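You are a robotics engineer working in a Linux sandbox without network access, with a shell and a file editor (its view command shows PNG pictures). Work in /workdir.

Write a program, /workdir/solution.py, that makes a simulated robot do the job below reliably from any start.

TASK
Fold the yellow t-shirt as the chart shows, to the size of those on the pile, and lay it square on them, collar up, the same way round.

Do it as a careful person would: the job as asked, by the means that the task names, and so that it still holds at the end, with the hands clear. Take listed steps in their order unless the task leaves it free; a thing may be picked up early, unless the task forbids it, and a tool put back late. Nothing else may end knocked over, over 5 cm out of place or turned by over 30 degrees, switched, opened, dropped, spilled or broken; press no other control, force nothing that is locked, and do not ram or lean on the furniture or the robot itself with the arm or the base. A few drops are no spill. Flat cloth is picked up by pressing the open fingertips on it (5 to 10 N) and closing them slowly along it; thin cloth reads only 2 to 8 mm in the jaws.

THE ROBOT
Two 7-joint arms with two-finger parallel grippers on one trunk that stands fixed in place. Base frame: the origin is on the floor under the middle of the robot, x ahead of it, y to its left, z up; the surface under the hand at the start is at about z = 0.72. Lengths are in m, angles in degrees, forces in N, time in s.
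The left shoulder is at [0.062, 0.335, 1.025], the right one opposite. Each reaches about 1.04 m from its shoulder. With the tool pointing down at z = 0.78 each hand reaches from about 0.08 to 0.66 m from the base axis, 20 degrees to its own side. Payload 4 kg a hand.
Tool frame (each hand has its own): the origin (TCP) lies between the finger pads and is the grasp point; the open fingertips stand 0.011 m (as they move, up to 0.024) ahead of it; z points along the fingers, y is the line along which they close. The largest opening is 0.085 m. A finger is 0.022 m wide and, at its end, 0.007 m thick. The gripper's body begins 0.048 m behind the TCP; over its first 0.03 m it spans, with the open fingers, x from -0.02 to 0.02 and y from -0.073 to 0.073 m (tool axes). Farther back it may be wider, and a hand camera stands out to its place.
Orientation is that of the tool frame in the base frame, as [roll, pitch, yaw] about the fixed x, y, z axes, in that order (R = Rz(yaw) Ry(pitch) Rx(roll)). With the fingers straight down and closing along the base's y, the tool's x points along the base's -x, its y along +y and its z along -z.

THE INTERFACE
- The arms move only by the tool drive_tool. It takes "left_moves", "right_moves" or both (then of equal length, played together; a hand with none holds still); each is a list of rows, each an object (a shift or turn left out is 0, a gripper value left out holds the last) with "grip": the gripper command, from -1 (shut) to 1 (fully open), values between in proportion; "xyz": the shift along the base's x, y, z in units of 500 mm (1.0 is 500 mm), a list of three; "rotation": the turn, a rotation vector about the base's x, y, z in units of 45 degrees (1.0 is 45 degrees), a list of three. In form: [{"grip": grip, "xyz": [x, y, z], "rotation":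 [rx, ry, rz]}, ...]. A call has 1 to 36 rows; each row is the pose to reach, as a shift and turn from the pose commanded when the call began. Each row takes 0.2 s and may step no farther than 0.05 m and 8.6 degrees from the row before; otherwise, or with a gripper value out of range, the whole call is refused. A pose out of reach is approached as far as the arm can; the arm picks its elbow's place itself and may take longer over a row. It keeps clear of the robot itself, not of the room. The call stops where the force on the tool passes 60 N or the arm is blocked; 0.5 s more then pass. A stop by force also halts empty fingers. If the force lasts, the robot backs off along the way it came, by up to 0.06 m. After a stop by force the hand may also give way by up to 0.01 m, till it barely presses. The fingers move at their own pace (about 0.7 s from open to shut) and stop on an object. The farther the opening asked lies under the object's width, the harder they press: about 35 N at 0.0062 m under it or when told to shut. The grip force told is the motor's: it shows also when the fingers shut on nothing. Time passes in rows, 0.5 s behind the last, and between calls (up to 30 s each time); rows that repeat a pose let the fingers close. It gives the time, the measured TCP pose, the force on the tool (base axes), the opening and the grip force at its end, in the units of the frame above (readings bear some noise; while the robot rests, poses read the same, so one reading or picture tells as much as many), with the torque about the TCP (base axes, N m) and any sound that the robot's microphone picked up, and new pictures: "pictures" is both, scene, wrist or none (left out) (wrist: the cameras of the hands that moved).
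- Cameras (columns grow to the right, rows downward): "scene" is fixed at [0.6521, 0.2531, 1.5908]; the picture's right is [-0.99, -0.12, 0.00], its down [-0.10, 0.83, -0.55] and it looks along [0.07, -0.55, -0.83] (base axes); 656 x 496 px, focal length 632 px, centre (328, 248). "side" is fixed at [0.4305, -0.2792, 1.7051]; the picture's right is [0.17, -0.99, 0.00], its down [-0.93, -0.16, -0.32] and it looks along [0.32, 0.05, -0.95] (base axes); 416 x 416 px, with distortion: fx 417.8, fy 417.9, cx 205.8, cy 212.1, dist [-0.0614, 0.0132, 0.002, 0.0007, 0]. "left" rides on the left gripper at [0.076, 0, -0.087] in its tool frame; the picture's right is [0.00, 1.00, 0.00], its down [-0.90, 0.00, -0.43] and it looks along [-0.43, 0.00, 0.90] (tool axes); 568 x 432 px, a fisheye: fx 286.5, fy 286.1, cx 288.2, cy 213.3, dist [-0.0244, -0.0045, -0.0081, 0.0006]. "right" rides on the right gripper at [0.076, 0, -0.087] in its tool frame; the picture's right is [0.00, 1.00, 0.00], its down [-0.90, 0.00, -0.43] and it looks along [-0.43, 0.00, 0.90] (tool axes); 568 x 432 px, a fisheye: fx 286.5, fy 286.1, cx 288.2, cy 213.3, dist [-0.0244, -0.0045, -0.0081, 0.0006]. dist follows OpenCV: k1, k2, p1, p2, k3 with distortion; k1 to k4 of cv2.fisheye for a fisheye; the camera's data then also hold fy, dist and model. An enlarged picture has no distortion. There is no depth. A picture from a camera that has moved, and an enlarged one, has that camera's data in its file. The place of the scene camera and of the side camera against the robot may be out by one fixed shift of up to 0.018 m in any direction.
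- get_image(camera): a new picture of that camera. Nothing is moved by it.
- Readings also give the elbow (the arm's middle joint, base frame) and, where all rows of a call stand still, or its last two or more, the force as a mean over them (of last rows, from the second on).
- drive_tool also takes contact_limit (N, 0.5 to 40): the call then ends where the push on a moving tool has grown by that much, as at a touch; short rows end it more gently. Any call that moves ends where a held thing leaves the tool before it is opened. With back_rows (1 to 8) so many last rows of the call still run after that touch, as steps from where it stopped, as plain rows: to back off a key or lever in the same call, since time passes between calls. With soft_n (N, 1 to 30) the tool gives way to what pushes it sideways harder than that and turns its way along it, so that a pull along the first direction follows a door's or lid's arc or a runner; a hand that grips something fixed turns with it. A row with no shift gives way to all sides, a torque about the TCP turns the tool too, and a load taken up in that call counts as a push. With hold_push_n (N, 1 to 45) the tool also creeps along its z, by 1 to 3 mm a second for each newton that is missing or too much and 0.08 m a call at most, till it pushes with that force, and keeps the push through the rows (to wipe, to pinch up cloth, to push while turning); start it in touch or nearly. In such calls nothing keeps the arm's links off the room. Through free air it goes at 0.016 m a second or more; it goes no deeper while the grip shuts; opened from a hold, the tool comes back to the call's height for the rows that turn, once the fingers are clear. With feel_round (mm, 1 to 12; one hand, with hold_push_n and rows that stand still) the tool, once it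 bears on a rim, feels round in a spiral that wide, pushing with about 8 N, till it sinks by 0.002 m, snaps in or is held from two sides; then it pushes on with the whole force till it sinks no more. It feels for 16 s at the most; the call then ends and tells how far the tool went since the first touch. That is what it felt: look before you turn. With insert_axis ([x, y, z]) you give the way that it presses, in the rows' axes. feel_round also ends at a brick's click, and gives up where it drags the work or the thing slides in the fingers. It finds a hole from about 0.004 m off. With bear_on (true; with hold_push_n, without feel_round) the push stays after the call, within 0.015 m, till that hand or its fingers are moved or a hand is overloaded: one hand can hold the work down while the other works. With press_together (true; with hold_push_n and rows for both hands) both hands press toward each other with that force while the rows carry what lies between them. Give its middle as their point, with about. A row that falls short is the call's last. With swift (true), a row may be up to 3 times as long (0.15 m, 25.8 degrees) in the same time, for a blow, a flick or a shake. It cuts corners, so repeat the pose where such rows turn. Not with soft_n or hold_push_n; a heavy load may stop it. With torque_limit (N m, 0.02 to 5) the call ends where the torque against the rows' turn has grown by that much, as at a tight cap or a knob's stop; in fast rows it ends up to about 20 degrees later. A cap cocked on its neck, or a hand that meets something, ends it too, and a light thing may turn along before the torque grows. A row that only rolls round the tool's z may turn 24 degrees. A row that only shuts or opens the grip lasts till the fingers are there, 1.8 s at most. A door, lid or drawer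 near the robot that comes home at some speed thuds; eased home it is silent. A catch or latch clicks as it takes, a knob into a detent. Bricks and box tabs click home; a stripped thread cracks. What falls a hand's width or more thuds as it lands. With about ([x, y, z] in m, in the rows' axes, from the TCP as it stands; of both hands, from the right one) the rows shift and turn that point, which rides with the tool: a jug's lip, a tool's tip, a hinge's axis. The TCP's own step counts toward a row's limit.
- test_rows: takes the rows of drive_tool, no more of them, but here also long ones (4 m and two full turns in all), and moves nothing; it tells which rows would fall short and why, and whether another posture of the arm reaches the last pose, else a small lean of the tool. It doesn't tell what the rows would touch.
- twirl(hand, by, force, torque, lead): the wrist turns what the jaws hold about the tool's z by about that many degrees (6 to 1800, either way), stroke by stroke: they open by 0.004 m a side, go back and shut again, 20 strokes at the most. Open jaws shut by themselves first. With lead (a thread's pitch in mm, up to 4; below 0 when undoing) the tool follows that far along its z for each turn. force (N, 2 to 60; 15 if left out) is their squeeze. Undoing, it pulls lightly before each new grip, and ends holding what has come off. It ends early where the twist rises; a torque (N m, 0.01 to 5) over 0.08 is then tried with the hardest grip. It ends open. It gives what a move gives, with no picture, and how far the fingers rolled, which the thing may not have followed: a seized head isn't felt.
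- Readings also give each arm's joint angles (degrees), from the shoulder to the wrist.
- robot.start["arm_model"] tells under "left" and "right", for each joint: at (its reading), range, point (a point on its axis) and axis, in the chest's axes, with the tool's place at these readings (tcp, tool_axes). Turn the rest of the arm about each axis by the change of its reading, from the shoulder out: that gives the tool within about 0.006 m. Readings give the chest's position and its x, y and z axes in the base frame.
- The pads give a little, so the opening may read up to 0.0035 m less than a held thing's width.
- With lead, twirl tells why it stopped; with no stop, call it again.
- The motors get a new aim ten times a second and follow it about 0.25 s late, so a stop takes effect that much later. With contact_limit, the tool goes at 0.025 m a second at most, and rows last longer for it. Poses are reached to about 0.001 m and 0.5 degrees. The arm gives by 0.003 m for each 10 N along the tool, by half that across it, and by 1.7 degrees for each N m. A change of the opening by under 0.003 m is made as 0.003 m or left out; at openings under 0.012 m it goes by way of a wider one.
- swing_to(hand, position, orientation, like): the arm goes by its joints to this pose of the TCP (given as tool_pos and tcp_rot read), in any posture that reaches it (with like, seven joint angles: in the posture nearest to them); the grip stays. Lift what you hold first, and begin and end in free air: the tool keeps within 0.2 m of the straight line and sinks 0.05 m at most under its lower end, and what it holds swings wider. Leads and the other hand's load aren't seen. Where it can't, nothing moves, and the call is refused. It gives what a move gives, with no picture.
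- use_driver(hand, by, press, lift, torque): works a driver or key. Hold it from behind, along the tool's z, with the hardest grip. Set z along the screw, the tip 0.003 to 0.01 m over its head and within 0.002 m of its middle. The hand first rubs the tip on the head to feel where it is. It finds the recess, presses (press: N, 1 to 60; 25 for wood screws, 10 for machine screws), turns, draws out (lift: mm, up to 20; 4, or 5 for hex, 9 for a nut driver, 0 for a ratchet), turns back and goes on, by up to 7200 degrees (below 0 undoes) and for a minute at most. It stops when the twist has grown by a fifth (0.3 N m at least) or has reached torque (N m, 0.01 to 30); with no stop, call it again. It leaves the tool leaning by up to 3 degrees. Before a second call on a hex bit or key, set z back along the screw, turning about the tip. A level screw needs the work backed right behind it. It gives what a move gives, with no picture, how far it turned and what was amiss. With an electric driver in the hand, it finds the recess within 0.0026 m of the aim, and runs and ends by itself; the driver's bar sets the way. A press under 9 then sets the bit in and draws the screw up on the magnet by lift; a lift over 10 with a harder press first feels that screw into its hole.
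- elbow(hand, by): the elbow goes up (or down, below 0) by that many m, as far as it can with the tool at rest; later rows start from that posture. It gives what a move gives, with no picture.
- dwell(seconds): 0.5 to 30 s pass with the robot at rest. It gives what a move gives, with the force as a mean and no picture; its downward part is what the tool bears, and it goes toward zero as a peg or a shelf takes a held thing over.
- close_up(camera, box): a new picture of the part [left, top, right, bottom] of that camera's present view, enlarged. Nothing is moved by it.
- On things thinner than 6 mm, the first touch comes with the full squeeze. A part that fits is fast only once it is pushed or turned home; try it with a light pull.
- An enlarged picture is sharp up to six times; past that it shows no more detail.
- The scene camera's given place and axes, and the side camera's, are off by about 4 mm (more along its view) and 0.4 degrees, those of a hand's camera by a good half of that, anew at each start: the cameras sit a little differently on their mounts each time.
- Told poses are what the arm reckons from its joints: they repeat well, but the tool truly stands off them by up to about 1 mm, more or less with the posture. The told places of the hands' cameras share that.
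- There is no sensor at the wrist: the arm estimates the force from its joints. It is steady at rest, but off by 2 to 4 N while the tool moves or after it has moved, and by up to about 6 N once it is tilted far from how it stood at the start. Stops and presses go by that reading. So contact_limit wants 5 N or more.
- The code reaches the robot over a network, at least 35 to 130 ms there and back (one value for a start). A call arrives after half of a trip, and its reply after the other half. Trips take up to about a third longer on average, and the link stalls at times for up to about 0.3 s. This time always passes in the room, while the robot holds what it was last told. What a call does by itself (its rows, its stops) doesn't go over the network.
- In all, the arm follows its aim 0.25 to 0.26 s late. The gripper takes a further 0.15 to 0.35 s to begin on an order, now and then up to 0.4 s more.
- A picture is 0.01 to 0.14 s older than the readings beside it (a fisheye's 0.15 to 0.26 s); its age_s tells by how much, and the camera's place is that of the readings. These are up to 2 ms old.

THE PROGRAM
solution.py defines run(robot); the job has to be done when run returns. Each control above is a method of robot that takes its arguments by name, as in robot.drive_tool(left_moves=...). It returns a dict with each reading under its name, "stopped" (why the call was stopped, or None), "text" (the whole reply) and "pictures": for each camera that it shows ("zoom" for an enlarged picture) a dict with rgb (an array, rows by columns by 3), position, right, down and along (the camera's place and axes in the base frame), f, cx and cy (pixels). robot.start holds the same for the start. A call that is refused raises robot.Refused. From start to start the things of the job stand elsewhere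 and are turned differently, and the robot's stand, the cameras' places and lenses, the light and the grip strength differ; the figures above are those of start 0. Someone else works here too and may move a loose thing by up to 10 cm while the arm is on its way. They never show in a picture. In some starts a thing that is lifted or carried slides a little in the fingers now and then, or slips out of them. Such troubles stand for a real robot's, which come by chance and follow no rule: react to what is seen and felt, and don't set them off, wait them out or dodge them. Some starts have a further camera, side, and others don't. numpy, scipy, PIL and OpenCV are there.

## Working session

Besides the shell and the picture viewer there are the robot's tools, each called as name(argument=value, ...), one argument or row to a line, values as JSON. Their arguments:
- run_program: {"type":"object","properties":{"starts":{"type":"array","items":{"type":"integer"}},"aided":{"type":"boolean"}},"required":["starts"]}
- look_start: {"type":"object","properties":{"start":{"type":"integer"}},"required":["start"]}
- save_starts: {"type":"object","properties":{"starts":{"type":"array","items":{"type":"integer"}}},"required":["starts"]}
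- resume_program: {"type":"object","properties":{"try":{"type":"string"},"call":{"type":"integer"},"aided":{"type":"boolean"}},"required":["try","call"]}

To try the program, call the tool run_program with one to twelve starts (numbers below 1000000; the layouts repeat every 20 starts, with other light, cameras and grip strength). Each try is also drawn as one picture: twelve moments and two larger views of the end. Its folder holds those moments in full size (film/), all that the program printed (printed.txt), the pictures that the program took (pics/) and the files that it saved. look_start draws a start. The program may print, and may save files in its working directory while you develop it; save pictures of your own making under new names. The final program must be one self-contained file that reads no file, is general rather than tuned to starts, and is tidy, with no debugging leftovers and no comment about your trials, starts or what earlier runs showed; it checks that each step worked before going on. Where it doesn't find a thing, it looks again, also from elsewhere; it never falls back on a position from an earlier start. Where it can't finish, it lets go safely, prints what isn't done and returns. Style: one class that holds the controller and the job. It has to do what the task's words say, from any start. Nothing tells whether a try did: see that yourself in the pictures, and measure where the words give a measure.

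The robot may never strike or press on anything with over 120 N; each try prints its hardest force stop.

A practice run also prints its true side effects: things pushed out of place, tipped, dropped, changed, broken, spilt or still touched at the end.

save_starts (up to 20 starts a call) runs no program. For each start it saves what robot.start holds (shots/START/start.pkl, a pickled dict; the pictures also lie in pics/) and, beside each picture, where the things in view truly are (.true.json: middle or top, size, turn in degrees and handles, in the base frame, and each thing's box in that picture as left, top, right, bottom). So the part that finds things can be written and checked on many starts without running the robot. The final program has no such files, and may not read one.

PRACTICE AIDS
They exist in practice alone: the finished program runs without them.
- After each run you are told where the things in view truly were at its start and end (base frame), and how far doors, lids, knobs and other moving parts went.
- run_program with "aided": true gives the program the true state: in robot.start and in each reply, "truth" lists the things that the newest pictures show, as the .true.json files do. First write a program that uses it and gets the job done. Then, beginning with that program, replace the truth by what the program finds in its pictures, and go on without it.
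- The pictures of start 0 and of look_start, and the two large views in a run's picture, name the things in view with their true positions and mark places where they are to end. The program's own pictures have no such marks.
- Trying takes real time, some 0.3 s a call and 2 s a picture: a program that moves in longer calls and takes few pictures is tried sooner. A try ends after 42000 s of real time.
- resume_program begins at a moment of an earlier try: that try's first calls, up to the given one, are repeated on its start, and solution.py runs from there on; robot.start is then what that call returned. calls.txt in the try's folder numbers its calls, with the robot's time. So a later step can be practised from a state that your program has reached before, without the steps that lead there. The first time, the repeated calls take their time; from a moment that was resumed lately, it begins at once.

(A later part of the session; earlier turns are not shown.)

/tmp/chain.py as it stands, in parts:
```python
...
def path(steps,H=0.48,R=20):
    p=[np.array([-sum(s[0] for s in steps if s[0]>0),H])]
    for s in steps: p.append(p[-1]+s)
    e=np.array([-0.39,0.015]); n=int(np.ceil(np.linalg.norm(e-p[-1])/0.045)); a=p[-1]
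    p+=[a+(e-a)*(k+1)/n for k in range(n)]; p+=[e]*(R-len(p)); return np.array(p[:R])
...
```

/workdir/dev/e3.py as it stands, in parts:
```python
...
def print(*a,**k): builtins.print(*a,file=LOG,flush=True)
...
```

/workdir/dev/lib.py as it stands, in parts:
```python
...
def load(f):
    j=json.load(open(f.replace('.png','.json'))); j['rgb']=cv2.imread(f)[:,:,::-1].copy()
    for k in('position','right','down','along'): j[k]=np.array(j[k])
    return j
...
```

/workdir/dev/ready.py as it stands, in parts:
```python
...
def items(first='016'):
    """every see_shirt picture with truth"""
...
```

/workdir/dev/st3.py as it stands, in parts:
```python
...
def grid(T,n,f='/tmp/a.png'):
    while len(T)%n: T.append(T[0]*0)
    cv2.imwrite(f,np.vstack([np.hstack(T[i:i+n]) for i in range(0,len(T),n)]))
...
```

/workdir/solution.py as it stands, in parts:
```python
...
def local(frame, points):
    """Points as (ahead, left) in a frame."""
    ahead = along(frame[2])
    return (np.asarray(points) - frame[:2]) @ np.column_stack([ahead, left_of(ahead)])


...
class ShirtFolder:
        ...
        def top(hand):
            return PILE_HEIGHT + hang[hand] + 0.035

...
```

```bash
cd /workdir; md5sum solution.py old/final25.py runs/025_start254/solution.py; cat runs/025_start*/printed.txt; python3 dev/tidy.py 025; python3 - <<'E'
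import sys; sys.path.insert(0,'/workdir/dev')
from tidy import *
R=pickle.load(open('/tmp/tidy025.pkl','rb')); last={}
for s in R: last[s['name'].split('.')[0]]=s
grid([top(s,res=0.001) for s in last.values()],6)
# truth: shirt middle, neck, pile middle, pile yaw
Tr={254:(.691,.07,.778,.002,.703,.064,-121),255:(.711,.067,.818,.035,.733,.058,-106),256:(.72,.117,.825,.109,.738,.114,-89),257:(.495,-.423,.564,-.504,.492,-.428,-145),258:(.725,-.102,.82,-.077,.736,-.094,-76),259:(.597,-.154,.706,-.137,.621,-.153,-87),260:(.686,-.448,.794,-.461,.694,-.446,-105),261:(.383,-.523,.48,-.563,.4,-.53,-118),262:(.711,-.038,.815,-.054,.724,-.043,-93),263:(.51,-.554,.591,-.627,.521,-.565,-130),264:(.391,-.577,.436,-.659,.401,-.587,-144),265:(.437,-.468,.511,-.54,.441,-.477,-132)}
for k,t in Tr.items():
    f=np.array([t[4],t[5],t[6]+90]); print(k,'true middle',np.round(1000*local(f,t[:2])),'true neck',np.round(1000*local(f,t[2:4])))
for D in sorted(glob.glob('/workdir/runs/025_start*')):
    L=[l.split() for l in open(D+'/calls.txt') if l[0].isdigit()]; t=0; out=[]
    for l in L:
        d=float(l[1])-t; t=float(l[1]); out.append({'drive_tool':'%.1f'%d,'dwell':'','get_image':'|','swing_to':'S'}[l[3]])
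    print(D[-3:],' '.join(x for x in out if x))
E
```

```text
0ca56e760ecdb1fe4644e8dd44b5ac69  solution.py
0ca56e760ecdb1fe4644e8dd44b5ac69  old/final25.py
0ca56e760ecdb1fe4644e8dd44b5ac69  runs/025_start254/solution.py
025_254.1 129 over (8,1,2,15) 9789 H 8 edges (-8,-10,-2,1,-9,4,14,-5) neck (93,-14) smooth False square [True, True, True]
025_255.1 129 over (13,5,-16,13) 10407 H 8 edges (13,7,4,4,-13,-23,9,3) neck (79,6) smooth True square [True, True, True]
025_255.2 150 over (13,5,-13,13) 10382 H 6 edges (14,8,3,4,-11,-6,9,4) neck (82,6) smooth False square [True, True, True]
025_256.1 139 over (6,8,-7,9) 10024 H 6 edges (5,-3,-1,9,1,-7,7,5) neck (94,-2) smooth False square [True, True, True]
025_257.1 117 over (-1,9,4,3) 10236 H 10 edges (-0,-8,3,5,-4,7,2,2) neck (97,6) smooth False square [True, True, True]
025_258.1 120 over (2,12,-11,-5) 9415 H 16 edges (-2,3,9,-5,-10,-7,-9,-6) neck (93,0) smooth True square [True, True, True]
025_258.2 140 over (2,12,-10,-5) 9557 H 8 edges (-2,3,9,-4,-1,-7,-9,-6) neck (92,3) smooth False square [True, True, True]
025_259.1 121 over (14,2,-17,-3) 9504 H 10 edges (8,13,2,-5,-13,-19,-5,-3) neck (86,13) smooth True square [True, True, True]
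025_259.2 141 over (14,1,-16,-1) 9560 H 6 edges (8,13,2,-5,-11,-13,-4,-1) neck (87,14) smooth False square [True, True, True]
025_260.1 101 over (2,16,-16,-6) 8592 H 24 edges (-2,-10,4,17,-24,-28,-6,-7) neck (89,-6) smooth True square [False, False, False]
025_260.2 122 over (-1,17,3,-5) 9725 H 8 edges (-5,-11,2,18,-5,12,-8,-8) neck (115,-1) smooth False square [True, True, True]
025_261.1 132 over (12,-3,-19,-4) 9031 H 10 edges (8,9,-5,-11,-27,-11,-5,-4) neck (76,3) smooth True square [True, True, True]
025_261.2 154 over (8,-4,-7,-4) 9075 H 12 edges (-2,8,-4,-10,2,-11,-5,-5) neck (91,15) smooth True square [True, True, True]
025_262.1 099 over (5,6,-7,10) 9991 H 12 edges (5,-1,-3,6,-6,-5,6,3) neck (91,-3) smooth True square [True, True, True]
025_262.2 119 over (6,6,-7,10) 10109 H 10 edges (5,1,-3,6,-6,-1,6,5) neck (94,-1) smooth False square [True, True, True]
025_263.1 186 over (7,2,-16,3) 8307 H 26 edges (4,5,2,-15,-36,-39,-1,-23) neck (96,-26) smooth True square [False, False, False]
025_263.2 208 over (4,3,-5,2) 9610 H 8 edges (2,4,1,-2,5,-13,-1,-9) neck (94,6) smooth False square [True, True, True]
025_264.1 110 over (3,-0,-14,-7) 8386 H 26 edges (2,2,-3,-4,-21,-12,-14,-12) neck (79,4) smooth True square [False, False, False]
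025_264.2 133 over (4,-1,-7,-7) 9132 H 10 edges (3,3,-2,-3,-4,-8,-9,-7) neck (83,4) smooth False square [True, True, True]
025_265.1 110 over (11,8,-25,-3) 8898 H 20 edges (6,11,6,5,-25,-40,-6,-5) neck (79,-4) smooth True square [False, False, False]
025_265.2 131 over (10,9,-5,-3) 9660 H 8 edges (5,11,8,6,1,-12,-7,-5) neck (93,11) smooth False square [True, True, True]
254 true middle [-13.  -1.] true neck [ 96. -15.]
255 true middle [-24.   3.] true neck [88.  1.]
256 true middle [-18.   3.] true neck [87. -7.]
257 true middle [-2.  5.] true neck [104.  15.]
258 true middle [-13.  -5.] true neck [86. -4.]
259 true middle [-24.   0.] true neck [86. 12.]
260 true middle [-7. -4.] true neck [100.  11.]
261 true middle [-18.  -2.] true neck [86.  8.]
262 true middle [-13.   4.] true neck [91. -6.]
263 true middle [-15.   1.] true neck [93. -2.]
264 true middle [-14.  -2.] true neck [ 79. -14.]
265 true middle [-9.  4.] true neck [94.  0.]
254 S S | | 1.3 | | 3.8 | 4.6 2.9 3.7 2.3 6.9 3.4 S | 3.9 2.4 3.7 2.7 7.2 3.9 | 4.1 2.9 3.7 1.5 7.8 2.7 | 3.9 2.4 4.2 2.3 7.8 2.9 | 3.3 2.9 4.3 2.1 8.1 2.8 | 3.9 2.6 3.0 2.6 4.2 | 4.1 2.6 2.1 1.8 3.7 | 3.5 2.6 2.1 2.5 2.5 | 4.2 2.8 4.3 | 2.4 2.6 4.1 | 2.8 2.8 5.1 1.0 5.1 | 3.1 | 5.7 2.9 5.5 3.2 2.1 3.3 | 1.6 | 2.3 | 1.3 |
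255 S S | | 1.3 | | 3.7 | 4.4 2.9 3.3 2.6 7.1 3.6 | 4.2 3.1 3.5 2.2 6.9 3.1 | 3.3 2.3 3.4 2.5 8.2 3.4 S | 4.7 2.5 4.1 2.0 7.8 3.9 S | 3.9 2.4 4.1 2.4 8.2 3.5 | 4.8 2.6 2.5 1.7 3.9 | 4.4 2.6 2.9 1.7 3.5 | 3.6 2.6 2.1 1.7 3.2 | 4.8 2.8 3.5 | 2.3 1.8 3.8 | 2.6 3.1 4.9 1.1 4.3 | 3.0 | 5.6 3.0 5.5 3.1 3.0 3.9 | 2.4 | 1.6 | 2.2 | 6.5 0.9 1.5 0.7 5.4 1.5 3.9 S | 1.5 | 2.3 | 2.1 |
256 S S | | 1.1 | | 3.6 | 4.7 3.0 3.7 1.9 6.3 3.7 | 4.1 2.4 3.5 3.1 7.7 3.2 | 4.6 2.5 3.6 0.9 6.7 3.1 S | 4.9 2.3 3.4 1.7 7.2 3.7 | 4.2 2.4 4.3 2.3 7.7 3.9 | 4.1 3.2 4.1 2.1 8.6 2.7 S | 4.5 2.6 3.1 2.5 4.2 | 4.2 2.5 3.0 1.8 3.6 | 2.9 2.6 2.9 1.7 2.4 | 4.6 2.7 4.3 | 2.9 1.8 3.9 | 3.5 2.9 5.4 1.0 4.7 | 2.2 | 4.8 2.9 5.0 2.9 2.9 3.7 | 1.5 | 1.7 | 1.5 |
257 S S | | 1.2 | | 4.5 | 4.6 3.1 3.6 2.2 7.4 4.7 | 5.0 2.4 3.7 2.8 7.1 4.6 | 5.1 2.9 4.2 2.2 8.4 3.9 | 3.8 2.6 2.9 1.8 3.0 S | 2.8 2.6 2.2 1.8 2.4 | 3.8 2.6 2.2 1.7 3.8 | 3.6 2.6 3.0 1.7 2.6 | 5.7 3.5 4.4 | 2.8 1.8 5.1 | 3.6 3.0 5.9 1.0 4.0 | 3.0 | 4.5 3.0 6.5 3.0 2.2 5.1 | 2.3 | 1.8 S | 1.4 |
258 S S | | 1.2 | | 4.2 | 4.2 2.5 4.3 2.1 6.8 3.3 | 3.8 3.0 3.6 2.5 8.1 4.0 | 4.1 3.3 3.8 2.1 8.1 3.5 | 4.6 2.4 4.2 1.7 7.1 4.1 | 3.9 2.5 4.3 2.2 7.6 3.4 | 5.1 2.6 3.1 2.6 3.2 S | 4.2 2.6 2.6 2.5 4.0 | 4.7 2.8 3.6 | 2.6 1.8 4.3 | 2.9 2.9 6.0 1.1 4.2 | 2.7 | 5.6 3.6 5.6 3.1 2.4 4.0 | 1.8 | 2.3 | 2.2 | 7.1 0.9 1.5 0.9 5.1 1.6 4.3 | 1.9 | 1.6 | 1.4 |
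259 S S | | 1.3 | | 4.3 | 4.2 3.0 3.3 2.2 7.4 3.3 | 3.7 2.9 4.3 2.9 7.7 3.7 | 3.7 2.4 4.1 1.8 7.3 3.3 S | 4.5 2.8 4.2 1.7 7.7 3.0 | 3.5 2.4 3.7 1.9 8.5 2.5 S | 4.2 2.6 3.0 2.5 3.7 | 4.9 2.5 2.4 2.5 3.9 | 4.6 2.8 3.5 | 2.8 1.7 4.1 | 2.6 3.0 6.3 1.7 3.9 | 1.6 | 4.9 4.4 5.6 2.9 2.2 4.3 | 2.6 | 2.3 | 2.1 | 6.5 0.9 1.5 0.7 5.5 1.5 4.1 | 1.6 | 2.5 | 2.1 |
260 S S | | 1.2 | | 4.1 | 3.3 3.0 3.8 2.1 6.8 3.4 | 3.9 2.4 3.6 2.5 7.1 3.8 | 3.8 2.9 3.6 2.0 7.3 2.8 S | 4.5 2.7 3.1 1.8 4.4 | 5.7 2.7 2.3 2.0 4.0 | 5.6 2.9 3.6 | 2.2 1.8 3.7 | 3.5 3.0 5.4 1.0 5.3 | 1.7 | 4.0 3.8 6.4 3.5 2.2 4.3 | 2.4 | 1.6 | 1.6 | 6.8 1.0 1.7 0.8 3.7 1.0 1.7 4.2 | 2.4 | 1.6 | 1.4 |
261 S S | | 1.6 | | 4.5 | 4.5 2.4 3.6 1.8 7.4 4.5 | 4.8 2.9 4.4 2.7 7.2 4.4 | 4.1 2.4 4.2 2.0 7.7 4.3 | 4.8 2.5 4.4 2.2 7.8 4.2 | 4.9 3.0 3.6 1.8 10.1 4.4 | 4.7 2.6 2.3 2.0 3.0 S | 3.6 2.6 2.4 1.8 3.2 | 4.3 2.6 3.2 1.8 4.3 | 5.3 3.3 4.4 | 3.5 1.8 4.6 | 3.6 3.1 5.8 1.0 4.3 | 3.1 S | 4.3 3.0 6.8 3.3 2.9 4.1 | 6.2 | 1.6 S | 1.4 | 7.6 1.6 1.5 0.8 5.3 0.8 1.6 3.8 | 6.5 | 1.6 S | 1.4 |
262 S S | | 1.4 | | 3.9 | 3.6 3.2 4.2 2.3 6.7 3.5 | 3.8 2.5 3.6 3.1 7.9 3.2 | 3.8 2.4 4.2 2.0 7.7 2.6 | 4.1 2.7 3.1 1.8 3.7 | 5.1 2.6 3.1 2.5 3.8 | 4.6 2.8 4.4 | 2.5 2.5 4.4 | 3.0 3.0 5.2 1.1 4.3 | 2.2 | 4.5 4.0 5.2 3.1 2.2 4.2 | 2.4 | 2.4 | 1.4 | 6.1 0.8 1.4 0.8 5.9 1.5 4.3 | 2.3 | 2.4 | 2.2 |
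263 S S | | 1.4 | | 4.4 | 4.8 3.2 3.8 2.1 6.9 4.0 | 4.4 2.5 3.8 3.7 7.8 4.6 | 5.5 3.1 3.5 2.3 8.6 3.8 | 5.5 2.9 3.4 2.1 7.9 4.7 | 5.2 3.0 3.4 2.2 10.0 3.8 | 5.6 2.9 3.5 1.9 8.0 4.9 S | 4.6 3.0 3.4 2.1 11.8 3.9 S | 5.6 2.5 5.3 1.9 6.7 3.8 | 5.2 3.1 4.4 1.2 7.2 3.8 S | 4.4 2.4 3.5 2.0 10.2 3.8 | 4.0 2.6 2.3 1.9 3.5 S | 3.0 2.6 2.3 1.8 2.6 | 3.9 2.6 3.0 1.8 3.6 | 3.6 2.7 2.2 2.6 3.1 | 5.1 2.8 4.4 | 3.0 2.5 5.0 | 3.5 2.9 5.4 1.1 4.8 | 2.9 S | 4.5 3.9 6.4 3.0 3.0 5.0 | 2.3 | 3.2 S | 1.5 | 7.4 1.5 1.7 0.8 4.4 0.8 1.6 4.7 | 2.3 | 2.4 | 1.5 |
264 S S | | 1.3 | | 4.2 | 4.4 3.1 4.3 2.5 7.1 4.0 | 4.3 2.9 4.4 3.0 7.1 4.1 | 5.6 2.9 3.4 2.4 7.9 3.7 | 3.8 2.6 3.0 1.8 3.8 S | 2.8 2.6 2.3 2.6 2.5 | 5.2 2.6 2.5 2.5 5.0 | 5.2 3.3 4.4 | 3.0 1.8 4.8 | 3.7 3.1 5.7 1.0 4.3 | 3.2 | 4.6 3.0 6.8 3.2 2.2 5.2 | 2.4 | 2.4 S | 2.2 | 7.9 0.9 1.5 0.8 5.4 1.5 4.8 S | 2.4 | 2.5 | 2.2 |
265 S S | | 1.2 | | 4.0 | 4.0 3.2 3.7 2.4 6.9 3.9 | 4.0 2.3 3.6 2.8 7.2 4.1 | 5.0 3.0 3.4 1.5 7.9 3.8 | 3.7 2.6 2.2 1.7 3.6 | 3.5 2.6 2.9 1.8 2.6 | 4.1 2.6 2.5 2.5 5.1 | 6.0 2.9 4.3 | 2.2 2.6 4.9 S | 2.8 3.1 5.4 1.0 3.7 | 2.9 | 4.5 3.1 6.4 3.2 2.9 3.8 | 3.5 | 2.3 | 1.3 | 6.8 1.5 1.4 0.8 4.2 0.8 1.5 4.3 | 2.3 | 2.3 | 1.4 |
```

View /tmp/a.png

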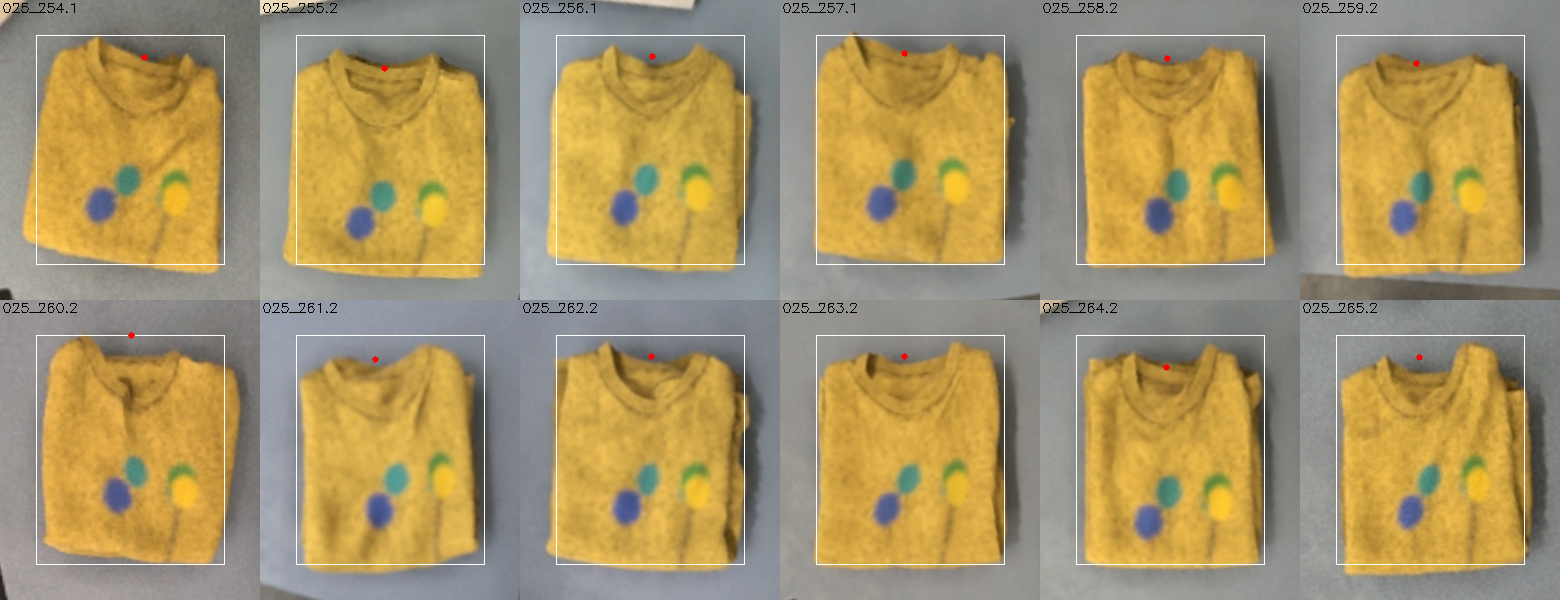

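View /workdir/runs/025_start265/film.png

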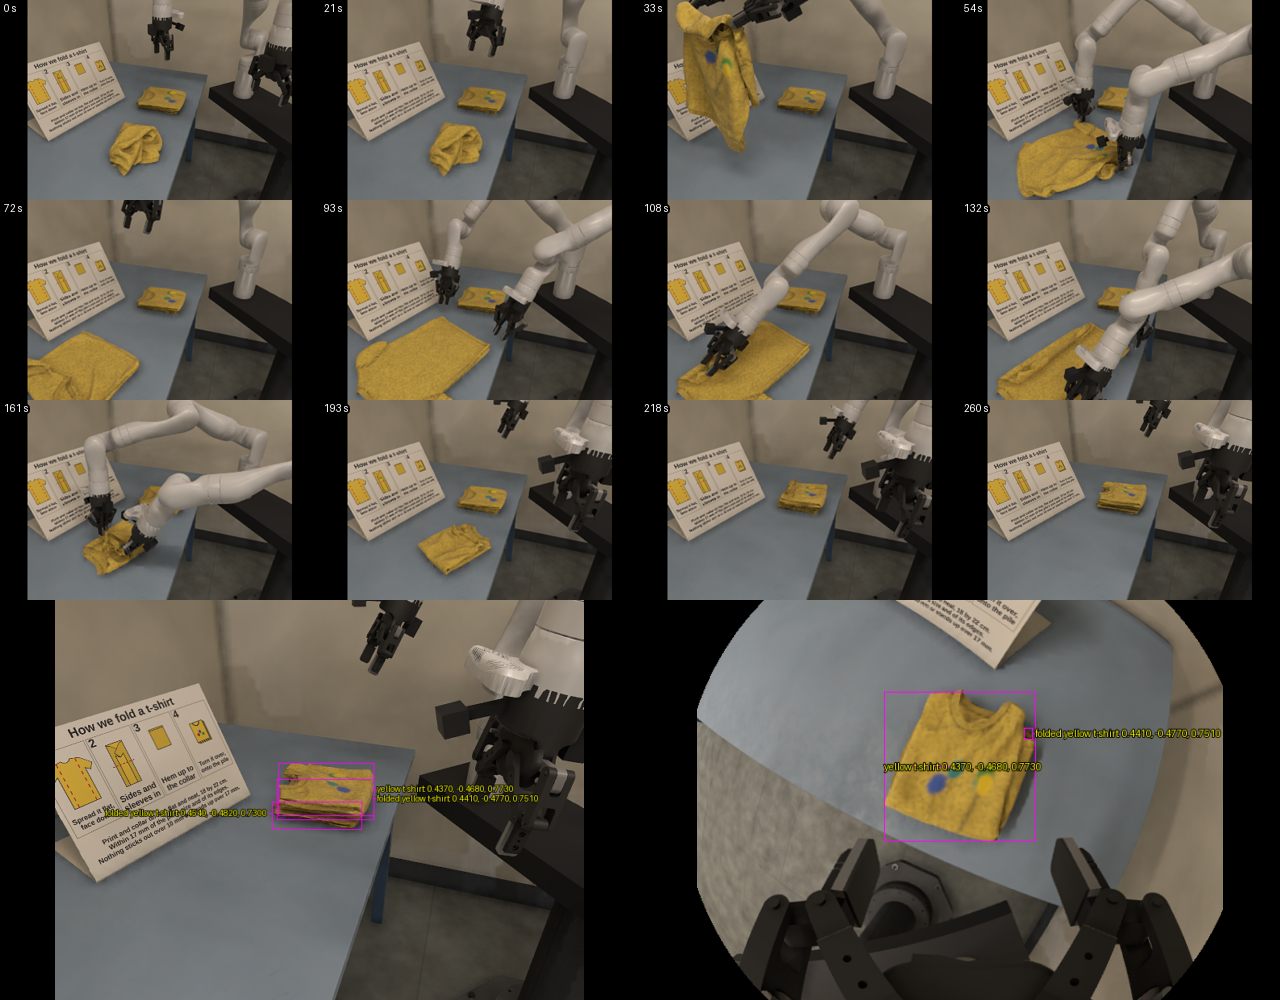

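```bash
cd /workdir; cmp solution.py runs/025_start265/solution.py && echo "solution.py is the tested file"; grep -nE "open\(|pickle|truth|import (os|sys|time)" solution.py; grep -c "^class " solution.py; grep -n "^class \|^def run" solution.py
```

```text
solution.py is the tested file
4
86:class Setback(Exception):
90:class Miss(Setback):
94:class OutOfReach(Setback):
626:class ShirtFolder:
1526:def run(robot):
```

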